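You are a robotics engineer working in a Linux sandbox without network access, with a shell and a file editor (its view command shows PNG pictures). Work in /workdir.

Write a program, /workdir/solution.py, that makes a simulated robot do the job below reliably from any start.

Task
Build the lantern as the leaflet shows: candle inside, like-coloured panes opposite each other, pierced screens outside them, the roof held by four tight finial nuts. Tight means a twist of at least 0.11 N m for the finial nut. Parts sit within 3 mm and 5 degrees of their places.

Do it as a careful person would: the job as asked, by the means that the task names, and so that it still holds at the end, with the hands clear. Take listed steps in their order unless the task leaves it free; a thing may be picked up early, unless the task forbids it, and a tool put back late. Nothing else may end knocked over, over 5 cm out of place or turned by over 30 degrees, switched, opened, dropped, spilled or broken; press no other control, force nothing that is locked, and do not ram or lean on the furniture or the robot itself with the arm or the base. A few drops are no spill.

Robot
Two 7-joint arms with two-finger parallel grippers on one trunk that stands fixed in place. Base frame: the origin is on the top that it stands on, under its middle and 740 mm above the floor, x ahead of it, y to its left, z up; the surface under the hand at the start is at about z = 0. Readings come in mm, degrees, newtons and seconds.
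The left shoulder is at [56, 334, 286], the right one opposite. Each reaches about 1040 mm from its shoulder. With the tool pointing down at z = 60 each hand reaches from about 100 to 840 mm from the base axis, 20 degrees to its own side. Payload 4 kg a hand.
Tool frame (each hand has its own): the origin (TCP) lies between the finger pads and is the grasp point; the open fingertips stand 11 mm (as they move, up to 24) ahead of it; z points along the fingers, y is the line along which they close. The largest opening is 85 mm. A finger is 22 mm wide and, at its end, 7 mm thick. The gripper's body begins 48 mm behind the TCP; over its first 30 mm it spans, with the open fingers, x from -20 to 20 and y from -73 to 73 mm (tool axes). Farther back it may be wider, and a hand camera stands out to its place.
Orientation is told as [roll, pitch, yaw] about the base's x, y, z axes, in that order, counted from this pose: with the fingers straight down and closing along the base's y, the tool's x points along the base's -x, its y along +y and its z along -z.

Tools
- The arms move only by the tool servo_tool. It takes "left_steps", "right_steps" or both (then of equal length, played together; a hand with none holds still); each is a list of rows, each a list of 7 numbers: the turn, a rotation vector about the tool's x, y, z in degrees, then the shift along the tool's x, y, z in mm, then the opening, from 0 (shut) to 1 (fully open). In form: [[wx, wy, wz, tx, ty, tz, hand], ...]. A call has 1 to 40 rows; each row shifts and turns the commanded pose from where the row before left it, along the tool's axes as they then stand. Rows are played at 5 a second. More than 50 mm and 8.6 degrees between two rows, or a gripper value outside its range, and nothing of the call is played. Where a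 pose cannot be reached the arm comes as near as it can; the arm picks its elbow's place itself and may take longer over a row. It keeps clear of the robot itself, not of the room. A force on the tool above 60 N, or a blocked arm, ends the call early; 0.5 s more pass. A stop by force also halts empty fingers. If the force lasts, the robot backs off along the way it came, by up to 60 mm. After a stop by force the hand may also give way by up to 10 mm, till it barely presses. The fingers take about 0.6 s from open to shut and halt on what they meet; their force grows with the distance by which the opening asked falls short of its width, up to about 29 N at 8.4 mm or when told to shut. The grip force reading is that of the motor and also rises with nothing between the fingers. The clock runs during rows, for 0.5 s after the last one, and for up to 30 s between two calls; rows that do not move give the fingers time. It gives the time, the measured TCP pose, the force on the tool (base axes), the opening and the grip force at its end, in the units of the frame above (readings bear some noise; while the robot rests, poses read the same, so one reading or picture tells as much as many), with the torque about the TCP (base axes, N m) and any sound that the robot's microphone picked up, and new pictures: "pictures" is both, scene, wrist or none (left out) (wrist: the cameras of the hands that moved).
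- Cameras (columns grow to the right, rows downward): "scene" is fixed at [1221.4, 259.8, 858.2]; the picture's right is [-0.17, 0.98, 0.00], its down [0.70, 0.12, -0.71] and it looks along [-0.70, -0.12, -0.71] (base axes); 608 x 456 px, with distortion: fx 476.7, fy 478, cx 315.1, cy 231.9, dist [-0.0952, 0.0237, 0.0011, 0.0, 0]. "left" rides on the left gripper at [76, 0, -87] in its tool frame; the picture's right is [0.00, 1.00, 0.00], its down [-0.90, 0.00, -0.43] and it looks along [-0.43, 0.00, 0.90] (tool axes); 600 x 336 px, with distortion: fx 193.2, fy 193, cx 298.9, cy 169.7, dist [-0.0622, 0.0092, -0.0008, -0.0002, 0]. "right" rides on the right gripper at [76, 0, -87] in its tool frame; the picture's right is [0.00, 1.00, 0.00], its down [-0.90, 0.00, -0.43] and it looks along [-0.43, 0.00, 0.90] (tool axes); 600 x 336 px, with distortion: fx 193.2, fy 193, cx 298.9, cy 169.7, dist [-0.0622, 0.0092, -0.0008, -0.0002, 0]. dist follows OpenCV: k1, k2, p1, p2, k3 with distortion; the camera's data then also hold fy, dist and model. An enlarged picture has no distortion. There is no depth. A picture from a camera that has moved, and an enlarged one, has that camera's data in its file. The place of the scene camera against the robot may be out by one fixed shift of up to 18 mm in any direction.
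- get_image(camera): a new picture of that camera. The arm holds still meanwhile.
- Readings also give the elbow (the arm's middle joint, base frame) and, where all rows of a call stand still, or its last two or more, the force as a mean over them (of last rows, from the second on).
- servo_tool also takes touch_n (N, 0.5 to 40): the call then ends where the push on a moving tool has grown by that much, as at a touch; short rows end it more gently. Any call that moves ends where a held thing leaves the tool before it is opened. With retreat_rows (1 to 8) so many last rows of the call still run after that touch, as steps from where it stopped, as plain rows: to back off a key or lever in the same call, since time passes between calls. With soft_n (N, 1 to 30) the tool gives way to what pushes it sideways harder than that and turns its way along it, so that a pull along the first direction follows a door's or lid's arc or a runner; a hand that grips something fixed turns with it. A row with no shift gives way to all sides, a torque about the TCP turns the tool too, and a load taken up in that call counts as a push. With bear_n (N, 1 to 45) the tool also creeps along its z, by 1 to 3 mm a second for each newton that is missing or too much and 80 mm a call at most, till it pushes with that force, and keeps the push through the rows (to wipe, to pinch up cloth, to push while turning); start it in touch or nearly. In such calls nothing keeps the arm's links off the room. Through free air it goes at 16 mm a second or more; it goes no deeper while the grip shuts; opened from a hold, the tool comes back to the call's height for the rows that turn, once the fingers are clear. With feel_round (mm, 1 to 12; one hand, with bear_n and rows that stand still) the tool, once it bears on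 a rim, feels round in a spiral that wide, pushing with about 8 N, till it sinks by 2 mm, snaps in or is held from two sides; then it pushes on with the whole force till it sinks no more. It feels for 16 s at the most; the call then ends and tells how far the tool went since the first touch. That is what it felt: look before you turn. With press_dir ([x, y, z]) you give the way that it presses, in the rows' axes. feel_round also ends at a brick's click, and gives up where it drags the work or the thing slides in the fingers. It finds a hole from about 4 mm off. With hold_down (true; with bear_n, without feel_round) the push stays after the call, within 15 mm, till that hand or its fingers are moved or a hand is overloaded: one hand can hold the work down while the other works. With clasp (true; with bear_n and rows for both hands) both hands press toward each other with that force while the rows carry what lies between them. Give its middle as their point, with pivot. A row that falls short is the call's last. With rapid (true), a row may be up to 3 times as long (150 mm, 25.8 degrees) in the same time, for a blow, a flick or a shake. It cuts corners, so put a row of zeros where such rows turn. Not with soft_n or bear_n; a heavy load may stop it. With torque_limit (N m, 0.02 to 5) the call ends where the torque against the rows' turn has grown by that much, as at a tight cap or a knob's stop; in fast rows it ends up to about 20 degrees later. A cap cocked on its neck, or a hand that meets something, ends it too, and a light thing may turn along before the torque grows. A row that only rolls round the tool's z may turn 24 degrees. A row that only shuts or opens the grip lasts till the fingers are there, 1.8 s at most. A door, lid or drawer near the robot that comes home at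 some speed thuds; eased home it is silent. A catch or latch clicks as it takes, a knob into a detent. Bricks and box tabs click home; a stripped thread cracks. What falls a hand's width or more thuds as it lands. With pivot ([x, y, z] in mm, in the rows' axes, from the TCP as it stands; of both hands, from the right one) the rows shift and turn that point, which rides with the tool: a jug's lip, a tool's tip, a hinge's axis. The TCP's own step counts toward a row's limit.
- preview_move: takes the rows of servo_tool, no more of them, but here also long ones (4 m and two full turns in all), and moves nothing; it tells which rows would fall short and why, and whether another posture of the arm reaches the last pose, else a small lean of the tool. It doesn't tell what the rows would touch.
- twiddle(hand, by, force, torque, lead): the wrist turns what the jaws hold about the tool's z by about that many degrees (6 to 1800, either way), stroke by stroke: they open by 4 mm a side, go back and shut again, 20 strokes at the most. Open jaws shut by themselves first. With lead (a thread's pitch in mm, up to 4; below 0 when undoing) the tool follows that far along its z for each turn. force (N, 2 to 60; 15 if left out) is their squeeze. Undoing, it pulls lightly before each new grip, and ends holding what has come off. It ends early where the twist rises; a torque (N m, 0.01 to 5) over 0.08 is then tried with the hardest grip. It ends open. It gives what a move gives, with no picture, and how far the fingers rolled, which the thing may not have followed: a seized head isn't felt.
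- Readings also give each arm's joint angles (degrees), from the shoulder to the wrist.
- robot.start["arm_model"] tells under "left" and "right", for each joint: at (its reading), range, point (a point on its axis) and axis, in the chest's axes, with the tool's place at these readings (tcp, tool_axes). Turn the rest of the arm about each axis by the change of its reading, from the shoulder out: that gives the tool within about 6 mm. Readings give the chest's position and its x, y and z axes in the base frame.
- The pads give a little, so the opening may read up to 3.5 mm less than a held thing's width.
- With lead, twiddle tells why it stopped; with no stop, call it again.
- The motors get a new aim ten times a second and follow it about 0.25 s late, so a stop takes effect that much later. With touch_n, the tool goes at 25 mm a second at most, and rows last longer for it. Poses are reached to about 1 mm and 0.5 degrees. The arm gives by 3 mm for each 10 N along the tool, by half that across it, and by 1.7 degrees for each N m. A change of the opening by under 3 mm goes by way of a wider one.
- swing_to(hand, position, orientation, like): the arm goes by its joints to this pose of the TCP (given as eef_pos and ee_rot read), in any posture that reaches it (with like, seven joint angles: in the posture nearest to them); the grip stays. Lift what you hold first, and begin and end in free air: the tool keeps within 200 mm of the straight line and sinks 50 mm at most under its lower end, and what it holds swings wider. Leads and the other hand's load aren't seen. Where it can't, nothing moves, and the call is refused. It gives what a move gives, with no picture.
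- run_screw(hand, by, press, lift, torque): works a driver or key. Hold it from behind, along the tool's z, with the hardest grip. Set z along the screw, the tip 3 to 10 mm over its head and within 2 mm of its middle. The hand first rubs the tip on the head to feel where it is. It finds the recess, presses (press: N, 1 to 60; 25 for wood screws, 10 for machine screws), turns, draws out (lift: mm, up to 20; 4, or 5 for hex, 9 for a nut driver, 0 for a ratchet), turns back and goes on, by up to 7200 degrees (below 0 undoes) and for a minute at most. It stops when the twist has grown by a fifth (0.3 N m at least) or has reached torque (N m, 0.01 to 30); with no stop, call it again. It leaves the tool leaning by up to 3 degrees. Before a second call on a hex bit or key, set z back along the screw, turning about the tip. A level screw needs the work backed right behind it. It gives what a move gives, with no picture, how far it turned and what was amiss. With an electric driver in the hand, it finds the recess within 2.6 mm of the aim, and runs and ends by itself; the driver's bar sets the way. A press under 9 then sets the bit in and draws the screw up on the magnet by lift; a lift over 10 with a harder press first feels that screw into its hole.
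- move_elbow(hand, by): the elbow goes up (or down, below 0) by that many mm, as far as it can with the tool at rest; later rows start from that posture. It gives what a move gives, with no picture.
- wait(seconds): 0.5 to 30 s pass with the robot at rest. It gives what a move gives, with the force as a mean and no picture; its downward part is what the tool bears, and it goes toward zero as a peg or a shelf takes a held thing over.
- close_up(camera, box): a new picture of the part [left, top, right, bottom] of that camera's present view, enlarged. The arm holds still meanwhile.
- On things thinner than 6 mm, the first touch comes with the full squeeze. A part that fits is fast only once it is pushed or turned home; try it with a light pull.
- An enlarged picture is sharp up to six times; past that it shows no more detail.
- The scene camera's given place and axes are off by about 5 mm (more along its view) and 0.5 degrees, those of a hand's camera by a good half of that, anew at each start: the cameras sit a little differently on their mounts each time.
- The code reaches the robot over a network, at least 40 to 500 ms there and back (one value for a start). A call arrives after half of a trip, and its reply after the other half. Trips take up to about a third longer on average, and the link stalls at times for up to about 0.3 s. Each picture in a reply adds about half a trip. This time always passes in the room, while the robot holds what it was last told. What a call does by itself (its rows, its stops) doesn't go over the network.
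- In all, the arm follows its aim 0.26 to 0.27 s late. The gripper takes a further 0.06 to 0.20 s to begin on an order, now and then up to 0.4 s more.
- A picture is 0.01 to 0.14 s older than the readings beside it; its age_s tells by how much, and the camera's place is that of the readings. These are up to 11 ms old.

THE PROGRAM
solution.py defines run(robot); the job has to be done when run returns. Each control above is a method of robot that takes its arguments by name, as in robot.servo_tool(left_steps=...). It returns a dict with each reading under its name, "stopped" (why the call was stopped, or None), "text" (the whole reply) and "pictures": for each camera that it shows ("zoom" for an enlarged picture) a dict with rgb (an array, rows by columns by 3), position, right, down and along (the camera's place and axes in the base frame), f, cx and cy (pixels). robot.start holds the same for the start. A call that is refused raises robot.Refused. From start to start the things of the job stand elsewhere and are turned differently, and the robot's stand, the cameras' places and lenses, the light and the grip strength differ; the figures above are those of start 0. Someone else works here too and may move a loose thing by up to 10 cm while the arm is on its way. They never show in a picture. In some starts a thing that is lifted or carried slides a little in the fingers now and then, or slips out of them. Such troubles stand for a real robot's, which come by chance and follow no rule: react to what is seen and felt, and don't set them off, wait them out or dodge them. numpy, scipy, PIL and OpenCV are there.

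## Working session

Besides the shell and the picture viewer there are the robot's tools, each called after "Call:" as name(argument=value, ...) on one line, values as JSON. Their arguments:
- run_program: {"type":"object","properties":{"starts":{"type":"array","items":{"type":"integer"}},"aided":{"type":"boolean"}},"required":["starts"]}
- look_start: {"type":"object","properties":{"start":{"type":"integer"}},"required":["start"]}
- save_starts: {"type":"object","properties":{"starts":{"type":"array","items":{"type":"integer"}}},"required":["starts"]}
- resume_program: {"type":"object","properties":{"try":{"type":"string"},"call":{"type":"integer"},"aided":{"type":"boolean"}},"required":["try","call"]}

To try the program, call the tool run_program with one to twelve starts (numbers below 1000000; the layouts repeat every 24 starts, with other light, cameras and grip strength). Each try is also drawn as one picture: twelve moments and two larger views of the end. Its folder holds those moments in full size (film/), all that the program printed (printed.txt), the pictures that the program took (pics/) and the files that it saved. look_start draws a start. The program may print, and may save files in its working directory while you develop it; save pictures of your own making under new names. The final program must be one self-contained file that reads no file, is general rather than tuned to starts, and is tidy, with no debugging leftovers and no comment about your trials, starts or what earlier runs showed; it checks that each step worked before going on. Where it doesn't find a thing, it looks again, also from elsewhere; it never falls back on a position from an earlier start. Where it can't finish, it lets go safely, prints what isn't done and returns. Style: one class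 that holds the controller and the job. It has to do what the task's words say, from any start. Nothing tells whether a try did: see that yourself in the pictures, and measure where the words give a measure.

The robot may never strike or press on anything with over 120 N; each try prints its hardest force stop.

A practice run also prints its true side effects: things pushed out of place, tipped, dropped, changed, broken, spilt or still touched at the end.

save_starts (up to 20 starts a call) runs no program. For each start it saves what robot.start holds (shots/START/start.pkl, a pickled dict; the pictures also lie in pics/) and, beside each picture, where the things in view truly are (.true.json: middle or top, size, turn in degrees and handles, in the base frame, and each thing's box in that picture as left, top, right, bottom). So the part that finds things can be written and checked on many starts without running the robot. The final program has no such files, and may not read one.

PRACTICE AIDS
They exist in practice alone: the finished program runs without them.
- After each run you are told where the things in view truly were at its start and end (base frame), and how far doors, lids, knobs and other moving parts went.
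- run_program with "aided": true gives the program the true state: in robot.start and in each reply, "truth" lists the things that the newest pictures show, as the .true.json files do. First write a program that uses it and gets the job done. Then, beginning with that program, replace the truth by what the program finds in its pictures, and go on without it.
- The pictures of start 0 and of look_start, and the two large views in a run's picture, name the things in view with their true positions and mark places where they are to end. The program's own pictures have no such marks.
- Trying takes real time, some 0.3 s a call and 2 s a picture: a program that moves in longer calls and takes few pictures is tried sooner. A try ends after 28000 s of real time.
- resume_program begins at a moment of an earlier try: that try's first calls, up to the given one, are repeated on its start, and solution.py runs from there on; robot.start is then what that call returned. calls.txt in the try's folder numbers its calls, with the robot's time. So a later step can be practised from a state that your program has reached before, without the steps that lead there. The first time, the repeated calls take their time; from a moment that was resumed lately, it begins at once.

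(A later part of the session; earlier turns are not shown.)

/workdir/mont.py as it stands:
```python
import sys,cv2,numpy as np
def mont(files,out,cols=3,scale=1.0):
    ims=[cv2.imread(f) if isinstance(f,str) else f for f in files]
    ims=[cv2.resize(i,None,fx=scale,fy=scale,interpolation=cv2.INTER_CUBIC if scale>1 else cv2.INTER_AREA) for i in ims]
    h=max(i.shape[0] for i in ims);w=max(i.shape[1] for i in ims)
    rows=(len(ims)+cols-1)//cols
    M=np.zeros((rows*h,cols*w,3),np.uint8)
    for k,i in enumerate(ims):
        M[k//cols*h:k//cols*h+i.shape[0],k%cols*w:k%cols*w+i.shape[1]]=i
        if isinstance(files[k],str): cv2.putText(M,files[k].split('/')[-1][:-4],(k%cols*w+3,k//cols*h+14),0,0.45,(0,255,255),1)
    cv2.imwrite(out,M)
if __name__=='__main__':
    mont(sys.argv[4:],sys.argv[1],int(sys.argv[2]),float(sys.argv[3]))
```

View /workdir/pics/m.png

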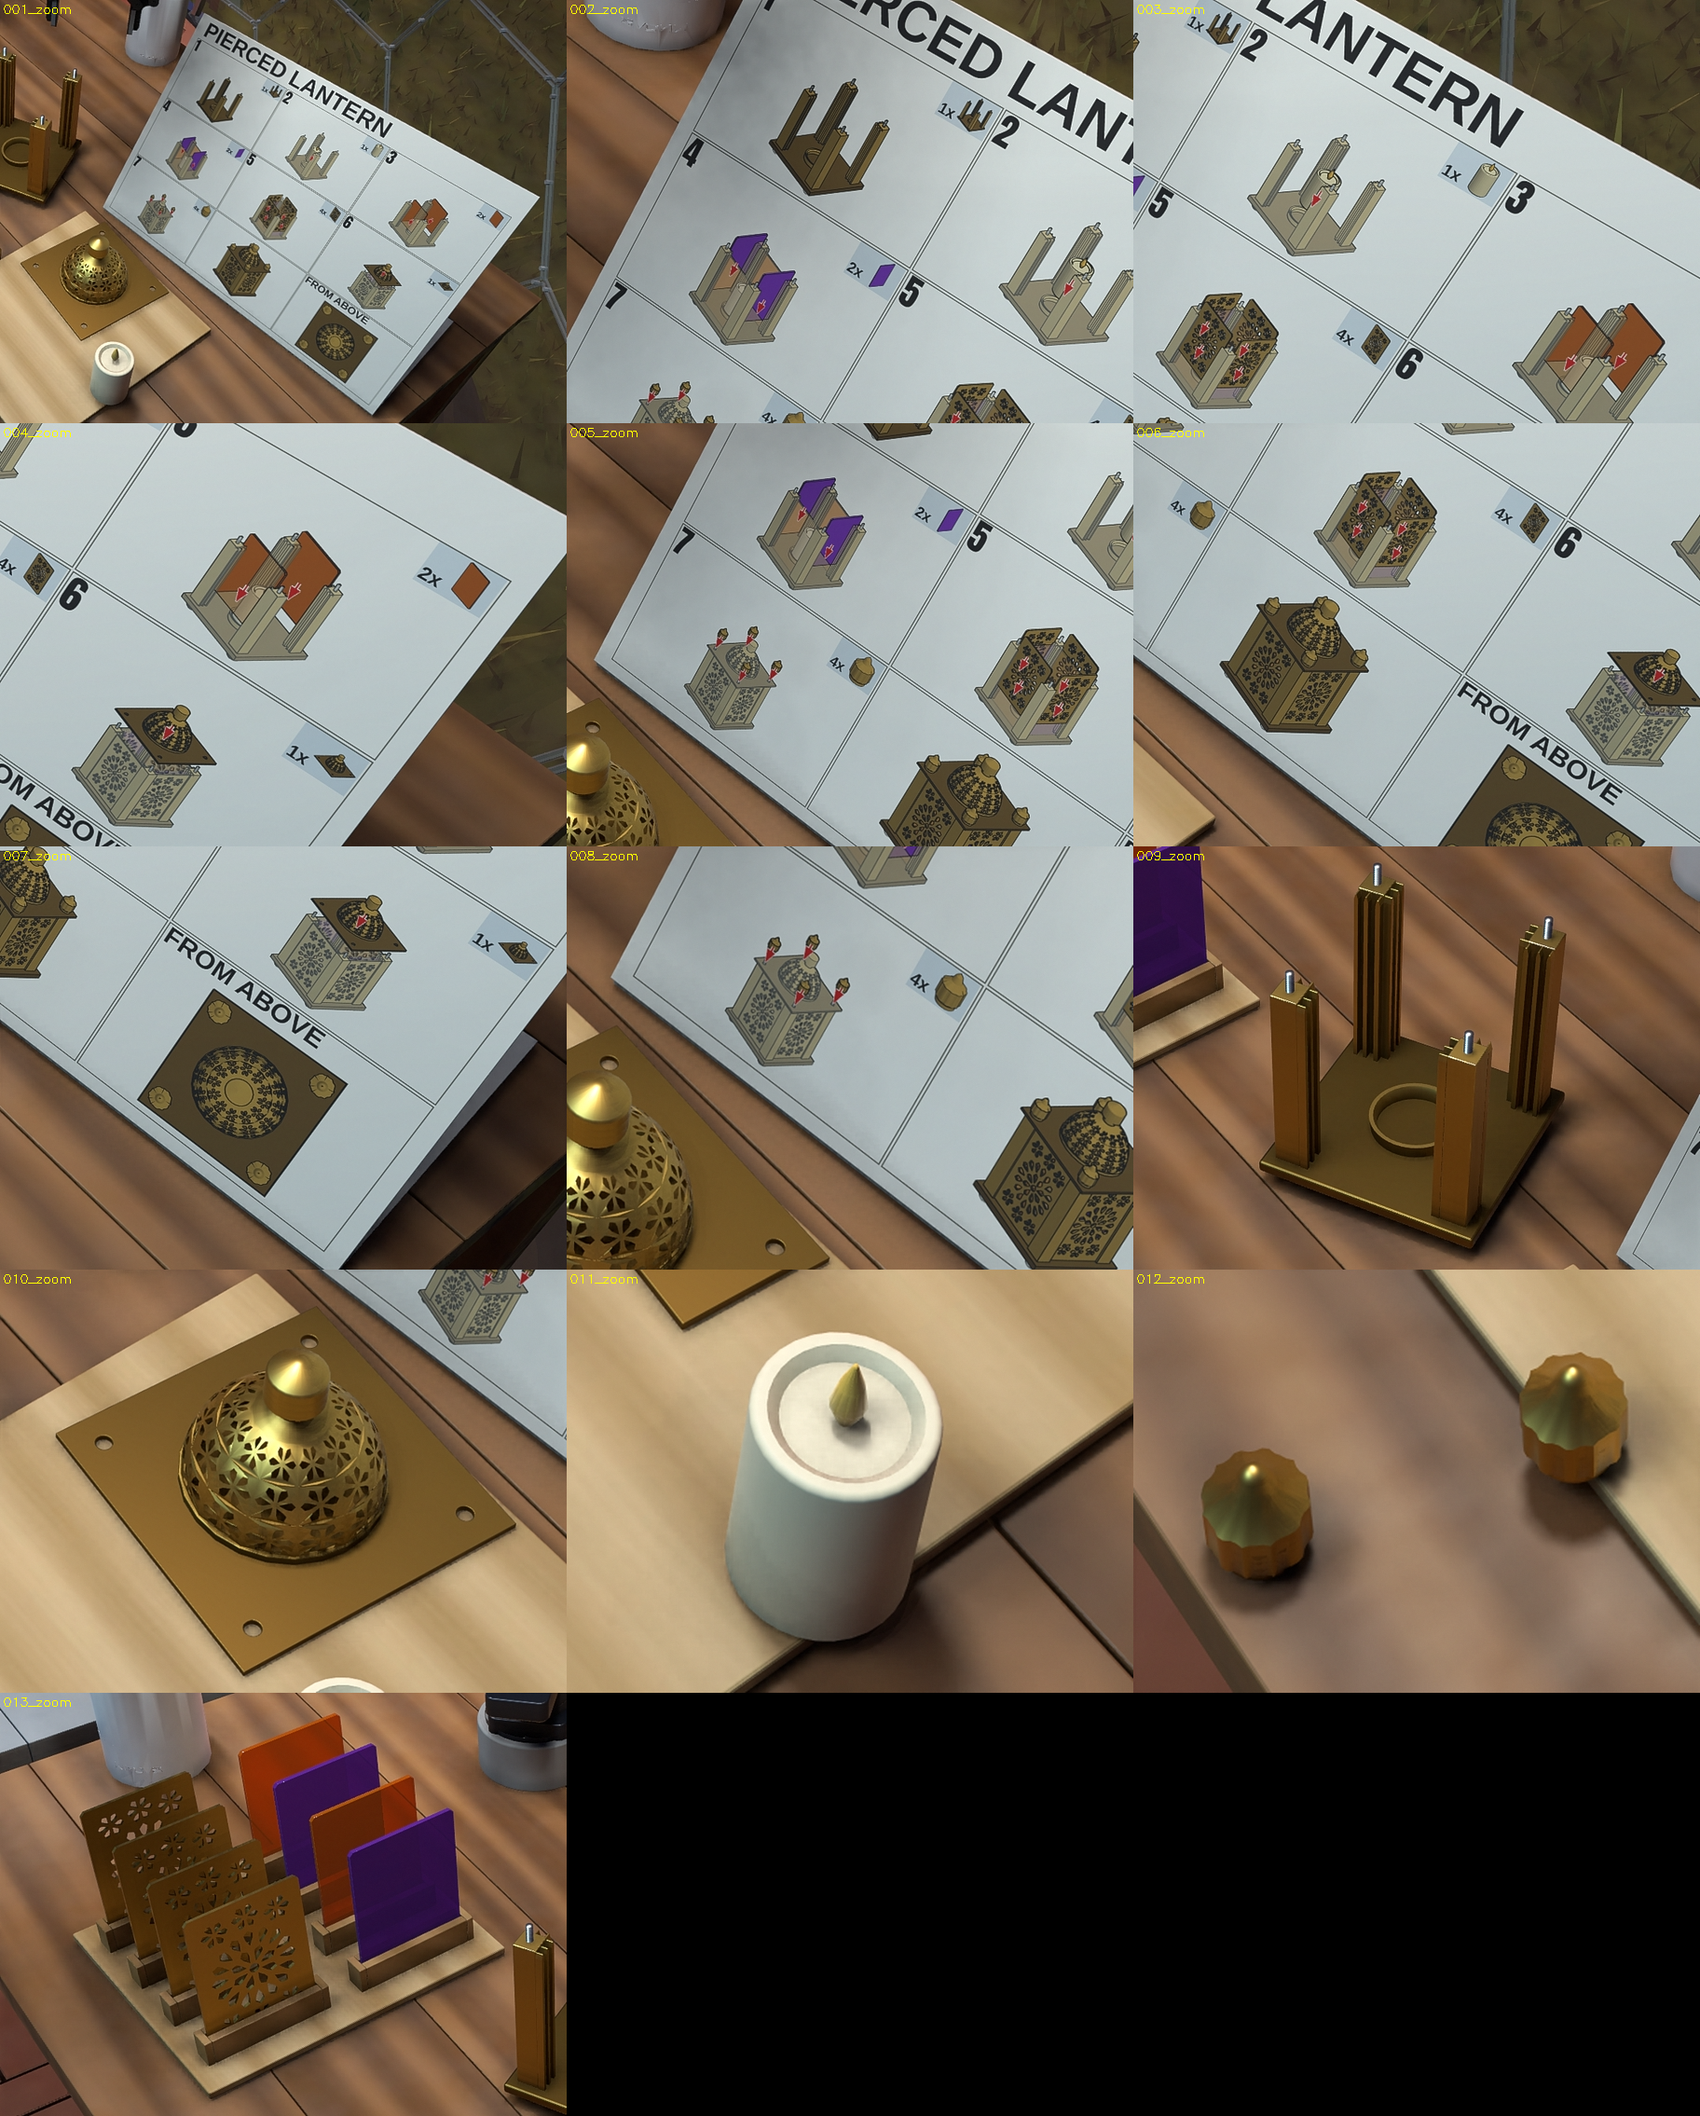

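```bash
cd /workdir; python3 -c "
import pickle,numpy as np
np.set_printoptions(suppress=True,precision=4,linewidth=200)
for s in range(24):
    st=pickle.load(open(f'shots/{s}/start.pkl','rb'))
    o=[]
    for h in('left','right'):
        p=st['pictures'][h]
        o.append((p['position']-st[h+'_eef_pos']).round(1)); o.append(p['along']); o.append(st[h+'_ee_rot'])
    print(s,*o,p['f'],p['cx'],p['cy'],p['dist'][0])
"
cat > base.py <<'E'
import numpy as np, time, pickle, json
from scipy.spatial.transform import Rotation as Rot
np.set_printoptions(suppress=True,precision=2,linewidth=200)
R0=np.diag([-1.,1,-1])
def ori(yaw,pitch=0,roll=0): return Rot.from_euler('xyz',[roll,pitch,yaw],degrees=True).as_matrix()@R0
def rpy(R): return Rot.from_matrix(R@R0).as_euler('xyz',degrees=True)
def rz(a): return Rot.from_euler('z',a,degrees=True).as_matrix()
def rv(v): return Rot.from_rotvec(v,degrees=True).as_matrix()
class B:
    def __init__(s,robot):
        s.r=robot; s.st=dict(robot.start); s.open={h:min(1,s.st[h+'_opening']/85) for h in('left','right')}; s.log=[]
    def upd(s,r):
        s.st.update(r); return r
    def pose(s,h):
        e=s.st[h+'_ee_rot']; return np.array(s.st[h+'_eef_pos']),ori(e[2],e[1],e[0])
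    def rows(s,h,p,R,step=40,ang=8,op=None):
        p0,Ra=s.pose(h)
        if op is not None: s.open[h]=op
        w=Rot.from_matrix(Ra.T@R).as_rotvec(degrees=True); d=np.array(p)-p0
        n=int(max(1,np.ceil(np.linalg.norm(d)/step),np.ceil(np.linalg.norm(w)/ang)))
        rows=[]
        for i in range(n):
            rows.append([*(w/n),*(Ra.T@d/n),s.open[h]]); Ra=Ra@rv(w/n)
        return [[float(x) for x in r] for r in rows]
    def go(s,h,p=None,R=None,step=40,ang=8,op=None,tail=0,**k):
        p0,Ra=s.pose(h)
        p=p0 if p is None else np.array(p,float); R=Ra if R is None else R
        rows=s.rows(h,p,R,step,ang,op)+[[0,0,0,0,0,0,s.open[h]]]*tail
        r=s.upd(s.r.servo_tool(**{h+'_steps':rows},**k))
        p1,R1=s.pose(h)
        print(h,'go',p,rpy(R),'err',p1-p,Rot.from_matrix(R1@R.T).as_rotvec(degrees=True),'F',r[h+'_force'],'T',r[h+'_ft_torque'],'op',r[h+'_opening'],r[h+'_grip_force'],'J',r[h+'_joint angles'],r['stopped'])
        return r
    def zoom(s,cam,box,tag=''):
        r=s.r.close_up(camera=cam,box=[int(b) for b in box]); p=r['pictures']['zoom']
        s.log.append((tag,cam,p,s.pose(cam) if cam!='scene' else None)); return p
    def img(s,cam,tag=''):
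        r=s.r.get_image(camera=cam); p=r['pictures'][cam]
        s.log.append((tag,cam,p,s.pose(cam) if cam!='scene' else None)); return p
    def zoom_at(s,h,P,w,tag=''):
        p,R=s.pose(h); c=R.T@(np.array(P)-p)-[76,0,-87]
        x=np.array([[0,1,0],[-.9025,0,-.4307],[-.4307,0,.9025]])@c; x=x[:2]/x[2]; r2=x@x
        u=x*(1-.0622*r2+.0092*r2*r2)*193.2+[298.9,169.7]
        return s.zoom(h,[max(0,u[0]-w/2),max(0,u[1]-w*.28),min(600,u[0]+w/2),min(336,u[1]+w*.28)],tag)
    def save(s): pickle.dump(s.log,open('log.pkl','wb'))
    def truth(s,name): return [t for t in s.r.start['truth'] if t['name']==name]
E
cat > solution.py <<'E'
import sys; sys.path.insert(0,'/workdir')
from base import *
def run(robot):
    b=B(robot)
    print(robot.start['truth'])
    F=np.array([372,148,0.]); fy=-17
    b.go('right',[300,-250,350],ori(0))
    h='left'
    for yaw in (0,90,180,-90):
        R=ori(fy+yaw)
        # camera over the frame centre
        r=b.go(h,F+[0,0,200]+rz(fy+yaw)@[10,0,0],R)
        print(r['text'])
        b.img(h,f'full{yaw}')
        b.zoom_at(h,F+[0,0,140],330,f'z{yaw}')
        for sx,sy in((1,1),(1,-1),(-1,1),(-1,-1)):
            b.zoom_at(h,F+rz(fy+yaw)@[sx*52,sy*52,145],100,f'post{yaw}_{sx}_{sy}')
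        if yaw==180:
            b.go(h,None,ori(fy+60))
    b.save()
E
```

```text
0 [-76.1  -1.8  87. ] [ 0.4307  0.0003 -0.9025] [0.0, 0.0, 0.0] [-76.   -0.4  86.9] [ 0.431  -0.0001 -0.9023] [0.0, 0.0, 0.0] 193.2 298.9 169.7 -0.0622
1 [-76.4  -1.4  86.7] [ 0.4295  0.0007 -0.9031] [0.0, 0.0, 0.0] [-76.3  -0.4  86.9] [ 0.4301  0.0007 -0.9028] [0.0, 0.0, 0.0] 193.2 298.9 169.7 -0.0622
2 [-77.7  -0.6  86.9] [ 0.4302 -0.0004 -0.9027] [0.0, 0.0, 0.0] [-76.4  -0.5  86.9] [ 0.4302 -0.0001 -0.9028] [0.0, 0.0, 0.0] 193.2 298.9 169.7 -0.0622
3 [-76.   -1.6  86.8] [ 0.4283 -0.0006 -0.9036] [0.0, 0.0, 0.0] [-76.1  -0.1  86.8] [ 0.4278 -0.0007 -0.9039] [0.0, 0.0, 0.0] 193.2 298.9 169.7 -0.0622
4 [-77.4   0.8  87.2] [ 0.4302  0.0002 -0.9027] [0.0, 0.0, 0.0] [-76.4   0.3  86.8] [ 0.4303  0.0005 -0.9027] [0.0, 0.0, 0.0] 193.2 298.9 169.7 -0.0622
5 [-76.4  -1.3  87.1] [ 0.4322  0.0026 -0.9018] [0.0, 0.0, 0.0] [-76.1  -0.5  86.8] [ 0.4317  0.0026 -0.9021] [0.0, 0.0, 0.0] 193.2 298.9 169.7 -0.0622
6 [-75.6  -1.3  86.8] [ 0.429  -0.0004 -0.9033] [0.0, 0.0, 0.0] [-76.2  -0.3  86.7] [ 0.4291 -0.0004 -0.9033] [0.0, 0.0, 0.0] 193.2 298.9 169.7 -0.0622
7 [-77.7  -0.9  86.7] [ 0.4307  0.0004 -0.9025] [0.0, 0.0, 0.0] [-76.6  -0.1  86.8] [ 0.4303  0.0003 -0.9026] [0.0, 0.0, 0.0] 193.2 298.9 169.7 -0.0622
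8 [-76.8   1.5  86.8] [ 0.4302 -0.0015 -0.9027] [0.0, 0.0, 0.0] [-76.4   0.4  86.9] [ 0.4297 -0.0017 -0.903 ] [0.0, 0.0, 0.0] 193.2 298.9 169.7 -0.0622
9 [-77.7   1.   86.8] [ 0.4295  0.0007 -0.9031] [0.0, 0.0, 0.0] [-76.9   0.2  86.9] [ 0.4297  0.0007 -0.903 ] [0.0, 0.0, 0.0] 193.2 298.9 169.7 -0.0622
10 [-77.8  -0.6  86.8] [ 0.4305  0.0015 -0.9026] [0.0, 0.0, 0.0] [-76.6  -0.4  86.8] [ 0.4304  0.0018 -0.9026] [0.0, 0.0, 0.0] 193.2 298.9 169.7 -0.0622
11 [-75.5  -0.7  86.6] [ 0.4324 -0.0002 -0.9016] [0.0, -0.1, 0.1] [-75.9   0.   86.8] [ 0.4312  0.0002 -0.9023] [0.0, 0.0, 0.0] 193.2 298.9 169.7 -0.0622
12 [-77.5   0.3  86.5] [ 0.4308 -0.0012 -0.9024] [0.0, -0.1, 0.1] [-76.5  -0.1  86.9] [ 0.4301 -0.0017 -0.9028] [0.0, 0.0, 0.0] 193.2 298.9 169.7 -0.0622
13 [-77.5  -0.7  87.1] [ 0.4323 -0.0007 -0.9017] [0.0, -0.1, 0.0] [-76.6  -0.2  86.7] [ 0.4315 -0.0006 -0.9021] [0.0, 0.0, 0.0] 193.2 298.9 169.7 -0.0622
14 [-75.5   1.5  86.7] [ 0.4313  0.0001 -0.9022] [0.0, -0.1, 0.1] [-77.4   0.3  86.5] [ 0.4304  0.0003 -0.9026] [0.0, 0.0, 0.0] 193.2 298.9 169.7 -0.0622
15 [-75.9   1.7  87. ] [ 0.4309  0.0002 -0.9024] [0.0, 0.0, 0.0] [-76.5   0.6  86.7] [ 0.4308  0.0006 -0.9025] [0.0, 0.0, 0.0] 193.2 298.9 169.7 -0.0622
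16 [-77.1  -1.2  86.9] [ 0.4312  0.0005 -0.9022] [0.0, 0.0, 0.0] [-76.5  -0.3  86.9] [ 0.4313  0.0007 -0.9022] [0.0, 0.0, 0.0] 193.2 298.9 169.7 -0.0622
17 [-75.9  -1.3  86.8] [ 0.4313 -0.0008 -0.9022] [0.0, -0.1, 0.1] [-76.1  -0.2  86.9] [ 0.4302 -0.0012 -0.9027] [0.0, 0.0, 0.0] 193.2 298.9 169.7 -0.0622
18 [-76.2  -1.5  86.9] [ 0.4308  0.0011 -0.9025] [0.0, 0.0, 0.0] [-76.1  -0.3  87. ] [ 0.4305  0.0012 -0.9026] [0.0, 0.0, 0.0] 193.2 298.9 169.7 -0.0622
19 [-75.4  -0.4  86.3] [ 0.4311  0.0004 -0.9023] [0.0, -0.1, 0.1] [-75.9   0.1  87. ] [ 0.4297  0.0007 -0.903 ] [0.0, 0.0, 0.0] 193.2 298.9 169.7 -0.0622
20 [-76.5  -1.1  87. ] [ 0.4326 -0.001  -0.9015] [0.0, -0.1, 0.1] [-76.6  -0.2  86.9] [ 0.4312 -0.0005 -0.9023] [0.0, 0.0, 0.0] 193.2 298.9 169.7 -0.0622
21 [-76.9   1.   86.8] [ 0.4302 -0.     -0.9027] [0.0, 0.0, 0.0] [-76.6   0.4  86.7] [ 0.4307 -0.0006 -0.9025] [0.0, 0.0, 0.0] 193.2 298.9 169.7 -0.0622
22 [-77.1  -1.2  87. ] [ 0.4311  0.0019 -0.9024] [0.1, 0.0, 0.0] [-76.1  -0.4  86.5] [ 0.4304  0.0008 -0.9026] [0.0, 0.0, 0.0] 193.2 298.9 169.7 -0.0622
23 [-75.1  -1.4  86.9] [ 0.4292 -0.0013 -0.9032] [0.0, 0.0, 0.0] [-75.9  -0.3  86.9] [ 0.4291 -0.0016 -0.9032] [0.0, 0.0, 0.0] 193.2 298.9 169.7 -0.0622
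```

Call:
run_program(starts=[0], aided=true)

```text
start 0: the program ran to its end; ended at 24 s after 30 calls; force stops 0; side effects: lantern leaflet is still touched; picture: runs/005_start0/film.png
truly, at the start (base frame, mm): lantern frame middle [372.0, 148.0, 80.0], turned -17.0 degrees; pierced screen middle [281.0, -242.0, 70.0], turned -42.0 degrees; pierced screen middle [316.0, -203.0, 70.0], turned -42.0 degrees; pierced screen middle [351.0, -164.0, 70.0], turned -42.0 degrees; pierced screen middle [386.0, -126.0, 70.0], turned -42.0 degrees; orange pane middle [185.0, -154.0, 70.0], turned -42.0 degrees; purple pane middle [220.0, -115.0, 70.0], turned -42.0 degrees; orange pane middle [255.0, -77.0, 70.0], turned -42.0 degrees; purple pane middle [290.0, -38.0, 70.0], turned -42.0 degrees; pillar candle middle [726.0, 308.0, 51.0], turned -8.0 degrees; lantern roof middle [572.0, 276.0, 48.0], turned -139.0 degrees; finial nut middle [558.0, 141.0, 15.0], turned 70.0 degrees; finial nut middle [603.0, 2.0, 15.0], turned -34.0 degrees; finial nut middle [755.0, 163.0, 23.0], turned 25.0 degrees; finial nut middle [785.0, 102.0, 15.0], turned 142.0 degrees; lantern sheet board middle [286.0, -139.0, 15.0], turned 48.0 degrees
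truly, at the end (base frame, mm): lantern frame middle [372.0, 148.0, 80.0], turned -17.0 degrees; pierced screen middle [281.0, -242.0, 70.0], turned -42.0 degrees; pierced screen middle [316.0, -203.0, 70.0], turned -42.0 degrees; pierced screen middle [351.0, -164.0, 70.0], turned -42.0 degrees; pierced screen middle [386.0, -126.0, 70.0], turned -42.0 degrees; orange pane middle [185.0, -154.0, 70.0], turned -42.0 degrees; purple pane middle [220.0, -115.0, 70.0], turned -42.0 degrees; orange pane middle [255.0, -77.0, 70.0], turned -42.0 degrees; purple pane middle [290.0, -38.0, 70.0], turned -42.0 degrees; pillar candle middle [726.0, 308.0, 51.0], turned -8.0 degrees; lantern roof middle [572.0, 276.0, 48.0], turned -139.0 degrees; finial nut middle [558.0, 141.0, 15.0], turned 70.0 degrees; finial nut middle [603.0, 2.0, 15.0], turned -34.0 degrees; finial nut middle [755.0, 163.0, 23.0], turned 25.0 degrees; finial nut middle [785.0, 102.0, 15.0], turned 142.0 degrees; lantern sheet board middle [286.0, -139.0, 15.0], turned 48.0 degrees
left_elbow: [231.5, 387.8, 670.3]
right_eef_pos: [300.2, -249.9, 350.3]
right_ee_rot: [0.0, 0.0, 0.0]
right_force: [-0.9, -0.1, -0.4]
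right_ft_torque: [0.03, -0.03, 0.01]
right_opening: 85.4
right_grip_force: 0.0
right_joint angles: [5.1, -7.8, -10.9, 105.4, -1.5, 82.2, 164.3]
right_elbow: [3.3, -340.6, 701.2]
left joints allow a turn about the tool's z of: [170.0, -260.0]
chest position: [0.1, 0.2, 285.8]
chest axes: [[1.0, 0.0, 0.0], [0.0, 1.0, 0.0], [0.0, 0.0, 1.0]]
left go [362.44 150.92 200.  ] [  0.   0. 163.] err [0.66 0.38 0.9 ] [-0.22 -0.04 -0.3 ] F [-0.4, 0.8, 0.1] T [0.01, 0.02, 0.01] op 85.1 0.0 J [-0.1, 17.3, -38.0, 111.7, 12.8, 55.0, -26.7] None
t: 12.3
left_eef_pos: [363.1, 151.3, 200.9]
left_ee_rot: [0.2, 0.1, 162.7]
left_force: [-0.4, 0.8, 0.1]
left_ft_torque: [0.01, 0.02, 0.01]
left_opening: 85.1
left_grip_force: 0.0
left_joint angles: [-0.1, 17.3, -38.0, 111.7, 12.8, 55.0, -26.7]
left_elbow: [180.2, 338.0, 688.2]
right_eef_pos: [300.2, -249.9, 350.3]
right_ee_rot: [0.0, 0.0, 0.0]
right_force: [-0.4, 0.0, 0.5]
right_ft_torque: [-0.01, -0.03, 0.01]
right_opening: 85.4
right_grip_force: 0.0
right_joint angles: [5.1, -7.8, -10.9, 105.4, -1.5, 82.2, 164.3]
right_elbow: [3.3, -340.6, 701.2]
left joints allow a turn about the tool's z of: [270.0, -160.0]
chest position: [0.1, 0.2, 285.8]
chest axes: [[1.0, 0.0, 0.0], [0.0, 1.0, 0.0], [0.0, 0.0, 1.0]]
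left go [363.1 151.3 200.9] [ 0.  0. 43.] err [ 0.  -0.3 -0.9] [ 0.21  0.06 -0.2 ] F [-0.2, 0.9, -0.2] T [-0.03, -0.03, 0.02] op 85.1 0.1 J [-18.8, 29.6, -69.9, 111.0, 31.8, 62.2, 72.6] None
left go [369.08 138.44 200.  ] [   0.    0. -107.] err [-2.28 -0.54  0.3 ] [-0.12 -0.07  0.3 ] F [-0.6, -0.1, 0.9] T [0.03, -0.01, 0.02] op 85.1 0.1 J [-6.8, 80.7, -123.9, 109.8, 67.7, 117.5, 175.4] None
t: 22.3
left_eef_pos: [366.8, 137.9, 200.3]
left_ee_rot: [0.1, -0.1, -106.7]
left_force: [-0.6, -0.1, 0.9]
left_ft_torque: [0.03, -0.01, 0.02]
left_opening: 85.1
left_grip_force: 0.1
left_joint angles: [-6.8, 80.7, -123.9, 109.8, 67.7, 117.5, 175.4]
left_elbow: [471.3, 394.2, 359.8]
right_eef_pos: [300.2, -250.0, 350.3]
right_ee_rot: [0.0, 0.0, 0.0]
right_force: [-0.3, 0.3, 0.0]
right_ft_torque: [0.04, -0.01, 0.02]
right_opening: 85.4
right_grip_force: 0.1
right_joint angles: [5.1, -7.8, -10.9, 105.5, -1.5, 82.2, 164.3]
right_elbow: [0.3, -342.0, 703.9]
left joints allow a turn about the tool's z of: [0.0, -360.0]
chest position: [0.1, 0.2, 285.8]
chest axes: [[1.0, 0.0, 0.0], [0.0, 1.0, 0.0], [0.0, 0.0, 1.0]]
```

```bash
cd /workdir; grep "go \[" runs/005_start0/printed.txt; python3 mont.py pics/m.png 3 1 $(ls runs/005_start0/pics/*.png | sed -n 4,15p)
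```

```text
right go [ 300. -250.  350.] [0. 0. 0.] err [ 0.2 -0.9  0.8] [ 0.3 -0.1  0. ] F [0.5, 0.3, 0.3] T [0.01, 0.02, -0.03] op 85.4 0.2 J [4.9, -8.0, -10.7, 105.5, -1.7, 82.2, 164.8] None
left go [381.56 145.08 200.  ] [  0.   0. -17.] err [-1.76 -0.18 -0.3 ] [0.32 0.01 0.1 ] F [0.2, 1.0, 0.8] T [0.0, 0.0, 0.04] op 85.1 0.1 J [-20.5, 42.7, -83.5, 108.0, 45.0, 72.8, 119.5] None
left go [374.92 157.56 200.  ] [ 0.  0. 73.] err [ 1.38 -0.06 -0.3 ] [-0.25 -0.13  0.2 ] F [0.3, 0.5, 0.4] T [-0.02, 0.0, 0.0] op 85.1 0.0 J [-16.3, 25.9, -61.0, 110.1, 26.3, 59.1, 50.7] None
left go [362.44 150.92 200.  ] [  0.   0. 163.] err [0.66 0.38 0.9 ] [-0.22 -0.04 -0.3 ] F [-0.4, 0.8, 0.1] T [0.01, 0.02, 0.01] op 85.1 0.0 J [-0.1, 17.3, -38.0, 111.7, 12.8, 55.0, -26.7] None
left go [363.1 151.3 200.9] [ 0.  0. 43.] err [ 0.  -0.3 -0.9] [ 0.21  0.06 -0.2 ] F [-0.2, 0.9, -0.2] T [-0.03, -0.03, 0.02] op 85.1 0.1 J [-18.8, 29.6, -69.9, 111.0, 31.8, 62.2, 72.6] None
left go [369.08 138.44 200.  ] [   0.    0. -107.] err [-2.28 -0.54  0.3 ] [-0.12 -0.07  0.3 ] F [-0.6, -0.1, 0.9] T [0.03, -0.01, 0.02] op 85.1 0.1 J [-6.8, 80.7, -123.9, 109.8, 67.7, 117.5, 175.4] None
```

View /workdir/pics/m.png

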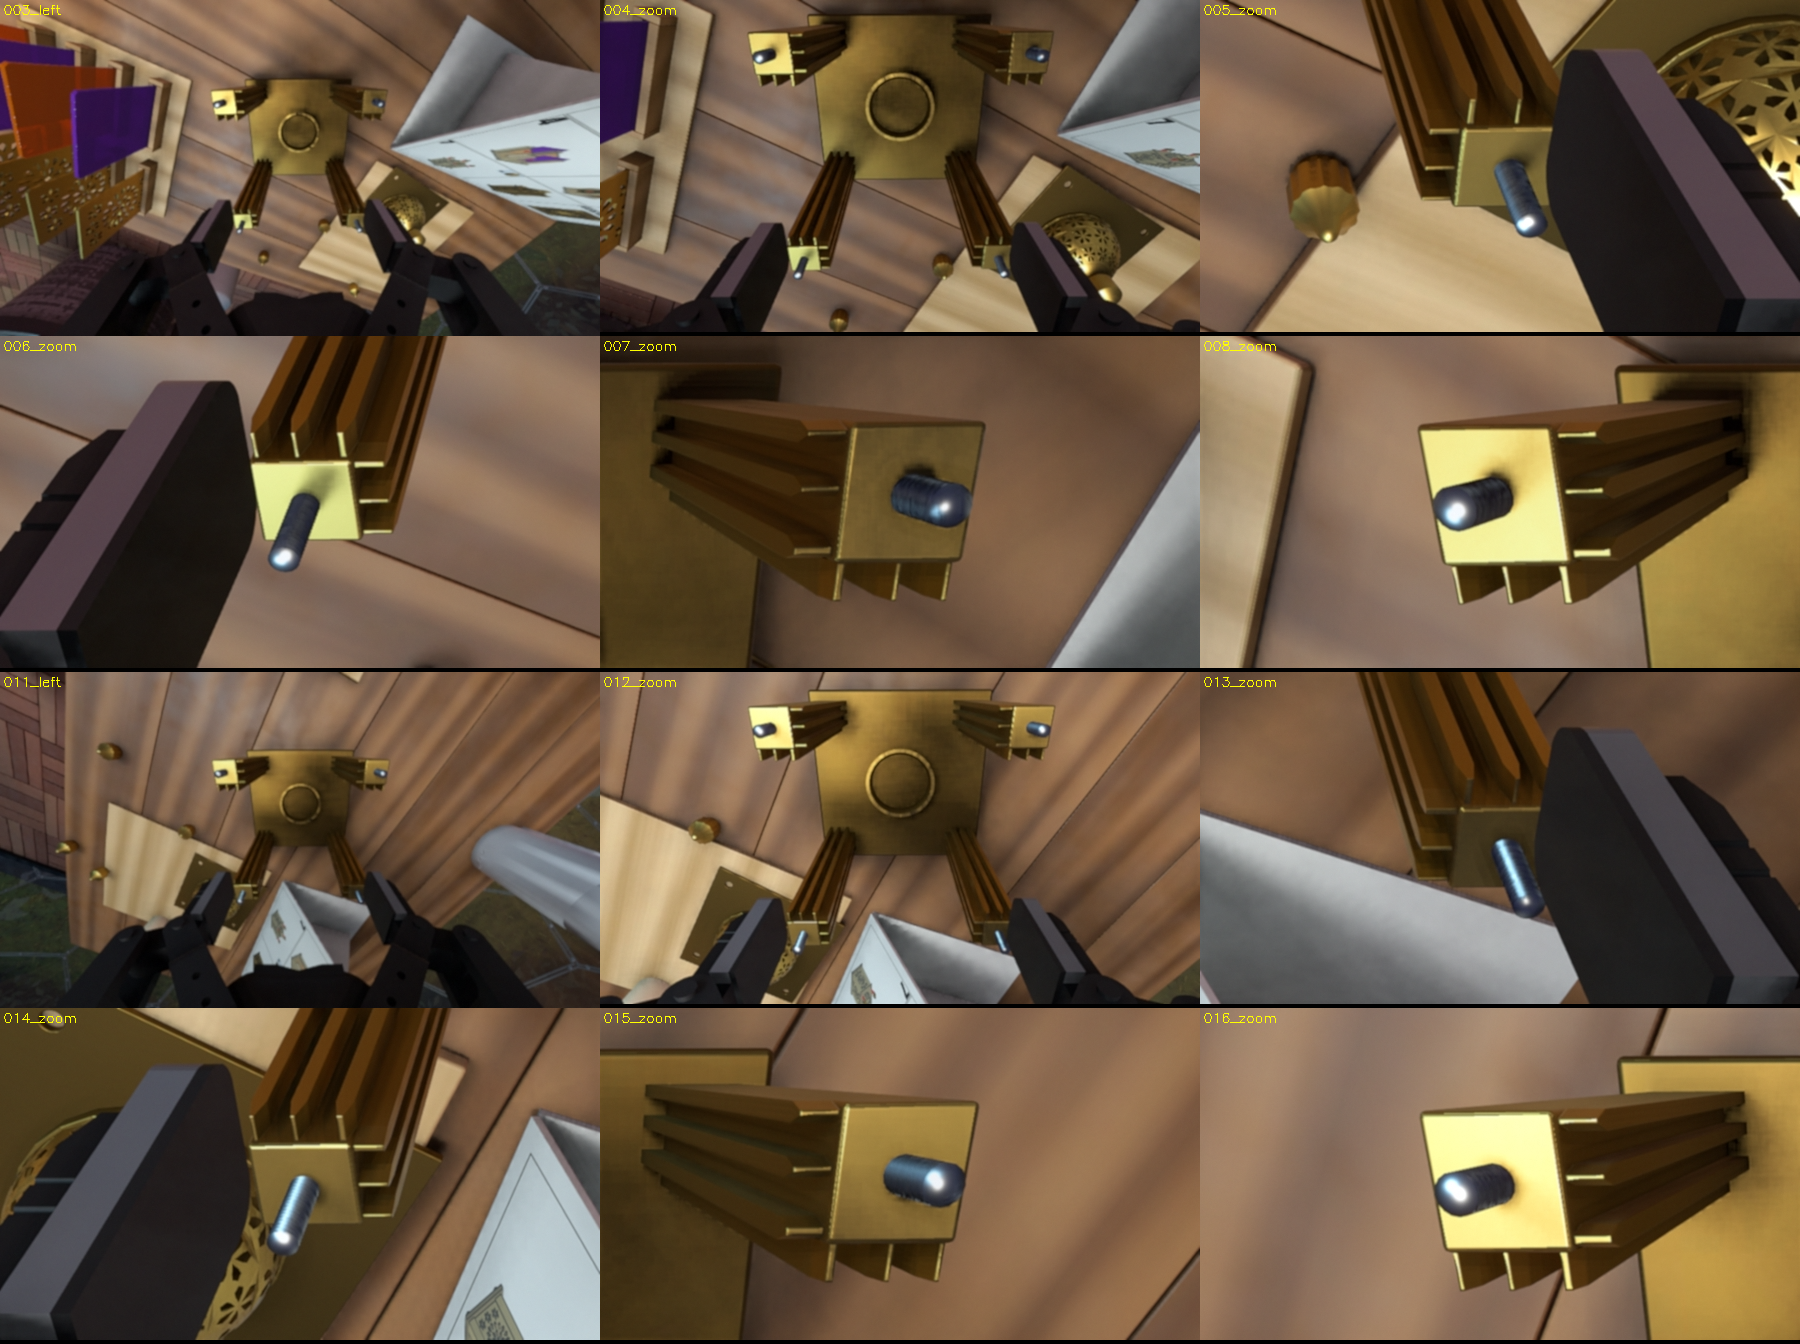

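```bash
cd /workdir; cat > ex.py <<'E'
from base import *
import cv2
def load(run): return pickle.load(open(f'runs/{run}/log.pkl','rb'))
def proj(p,P):
    P=np.asarray(P,float)
    c=(P-p['position'])@np.array([p['right'],p['down'],p['along']]).T
    x=c[...,0]/c[...,2];y=c[...,1]/c[...,2]
    if 'dist' in p:
        k1,k2,p1,p2,k3=p['dist'];r2=x*x+y*y;g=1+r2*(k1+r2*(k2+r2*k3))
        x,y=x*g+2*p1*x*y+p2*(r2+2*x*x),y*g+p1*(r2+2*y*y)+2*p2*x*y
    return np.stack([x*p['f']+p['cx'],y*p.get('fy',p['f'])+p['cy']],-1)
def rect(p,O,U,V,hu,hv,res,grid=5):
    u=np.arange(-hu,hu,res)+res/2;v=np.arange(-hv,hv,res)+res/2
    P=np.array(O)+u[None,:,None]*np.array(U)+v[:,None,None]*np.array(V)
    m=proj(p,P).astype(np.float32)
    im=cv2.remap(p['rgb'][:,:,::-1].copy(),m[...,0],m[...,1],cv2.INTER_CUBIC)
    if grid:
        o=im.copy()
        for g in np.arange(-(hu//grid)*grid,hu,grid): cv2.line(o,(int((g+hu)/res),0),(int((g+hu)/res),9999),(255,255,255) if g else (0,0,255),1)
        for g in np.arange(-(hv//grid)*grid,hv,grid): cv2.line(o,(0,int((g+hv)/res)),(9999,int((g+hv)/res)),(255,255,255) if g else (0,0,255),1)
        im=cv2.addWeighted(im,.7,o,.3,0)
    return im
E
python3 -c "
from ex import *
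from mont import mont
L=load('005_start0')
for tag,cam,p,(P,R) in L:
    C=np.array([p['right'],p['down'],p['along']]).T
    Cn=np.array([[0,1,0],[-.9025,0,-.4307],[-.4307,0,.9025]]).T
    print(tag,R.T@(p['position']-P),Rot.from_matrix(R.T@C@Cn.T).as_rotvec(degrees=True),p['position'],p['f'],p['cx'],p['cy'],p['rgb'].shape)
F=np.array([372,148,0.]);ims=[]
for k,yaw in enumerate((0,90,180,-90)):
    Q=rz(-17+yaw)
    for j,(sx,sy) in enumerate(((1,1),(1,-1),(-1,1),(-1,-1))):
        p=L[k*6+2+j][2]
        ims.append(rect(p,F+Q@[sx*52,sy*52,142],Q[:,1],Q[:,0],20,20,.1))
mont(ims,'pics/m.png',4)
"
```

```text
full0 [ 74.92  -1.46 -87.38] [ 0.02 -0.08  0.09] [307.7 164.8 287.2] 193.2 298.9 169.7 (336, 600, 3)
z0 [ 74.73  -1.4  -87.48] [ 0.07 -0.13  0.05] [307.9 164.8 287.3] 326.6 299.5 171.2 (332, 600, 3)
post0_1_1 [ 74.76  -1.31 -87.48] [ 0.08 -0.14  0.03] [307.9 164.9 287.3] 1098.0 -22.2 -121.6 (332, 600, 3)
post0_1_-1 [ 74.79  -1.21 -87.48] [ 0.08 -0.14  0.03] [307.9 165.  287.3] 1098.0 626.6 -127.3 (332, 600, 3)
post0_-1_1 [ 74.79  -1.21 -87.48] [ 0.08 -0.14  0.03] [307.9 165.  287.3] 1074.5 -120.8 547.9 (332, 600, 3)
post0_-1_-1 [ 74.79  -1.21 -87.48] [ 0.08 -0.14  0.02] [307.9 165.  287.3] 1076.2 719.5 548.2 (332, 600, 3)
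full90 [ 77.7   -0.69 -87.13] [0.08 0.01 0.11] [354.3  83.3 287.1] 193.2 298.9 169.7 (336, 600, 3)
z90 [ 77.89  -0.75 -87.13] [0.08 0.03 0.18] [354.3  83.1 287.1] 326.3 297.6 175.0 (332, 600, 3)
post90_1_1 [ 77.82  -0.62 -87.03] [0.06 0.04 0.2 ] [354.2  83.2 287. ] 1098.0 -33.9 -115.9 (332, 600, 3)
post90_1_-1 [ 77.82  -0.62 -87.03] [0.05 0.04 0.2 ] [354.2  83.2 287. ] 1099.6 621.0 -116.1 (332, 600, 3)
post90_-1_1 [ 77.82  -0.62 -87.03] [0.05 0.04 0.21] [354.2  83.2 287. ] 1071.2 -137.2 558.3 (332, 600, 3)
post90_-1_-1 [ 77.82  -0.62 -87.03] [0.05 0.04 0.21] [354.2  83.2 287. ] 1072.9 712.9 564.2 (332, 600, 3)
full180 [ 77.2    1.86 -86.66] [0.09 0.04 0.12] [436.2 126.9 287.7] 193.2 298.9 169.7 (336, 600, 3)
z180 [ 77.23   1.96 -86.56] [0.09 0.03 0.18] [436.2 126.8 287.6] 328.5 299.5 174.1 (332, 600, 3)
post180_1_1 [ 77.23   1.96 -86.46] [0.09 0.02 0.19] [436.2 126.8 287.5] 1099.6 -22.4 -110.4 (332, 600, 3)
post180_1_-1 [ 77.23   1.96 -86.46] [0.08 0.01 0.19] [436.2 126.8 287.5] 1099.6 621.0 -116.1 (332, 600, 3)
post180_-1_1 [ 77.23   1.96 -86.46] [0.08 0.01 0.19] [436.2 126.8 287.5] 1072.9 -114.6 558.6 (332, 600, 3)
post180_-1_-1 [ 77.23   1.96 -86.46] [0.08 0.01 0.19] [436.2 126.8 287.5] 1074.5 724.9 553.5 (332, 600, 3)
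full-90 [ 74.9    0.81 -86.73] [-0.04  0.02  0.04] [389.  209.6 286.9] 193.2 298.9 169.7 (336, 600, 3)
z-90 [ 75.09   1.07 -86.83] [-0.01  0.04 -0.02] [389.3 209.7 287. ] 326.3 295.7 176.8 (332, 600, 3)
post-90_1_1 [ 75.18   1.04 -86.83] [-0.01  0.05 -0.05] [389.3 209.8 287. ] 1099.6 -34.3 -110.4 (332, 600, 3)
post-90_1_-1 [ 75.18   1.04 -86.93] [-0.02  0.05 -0.06] [389.3 209.8 287.1] 1101.4 621.4 -104.9 (332, 600, 3)
post-90_-1_1 [ 75.18   1.04 -86.93] [-0.02  0.06 -0.06] [389.3 209.8 287.1] 1069.6 -136.8 569.6 (332, 600, 3)
post-90_-1_-1 [ 75.18   1.04 -86.93] [-0.02  0.06 -0.06] [389.3 209.8 287.1] 1072.9 707.4 575.8 (332, 600, 3)
```

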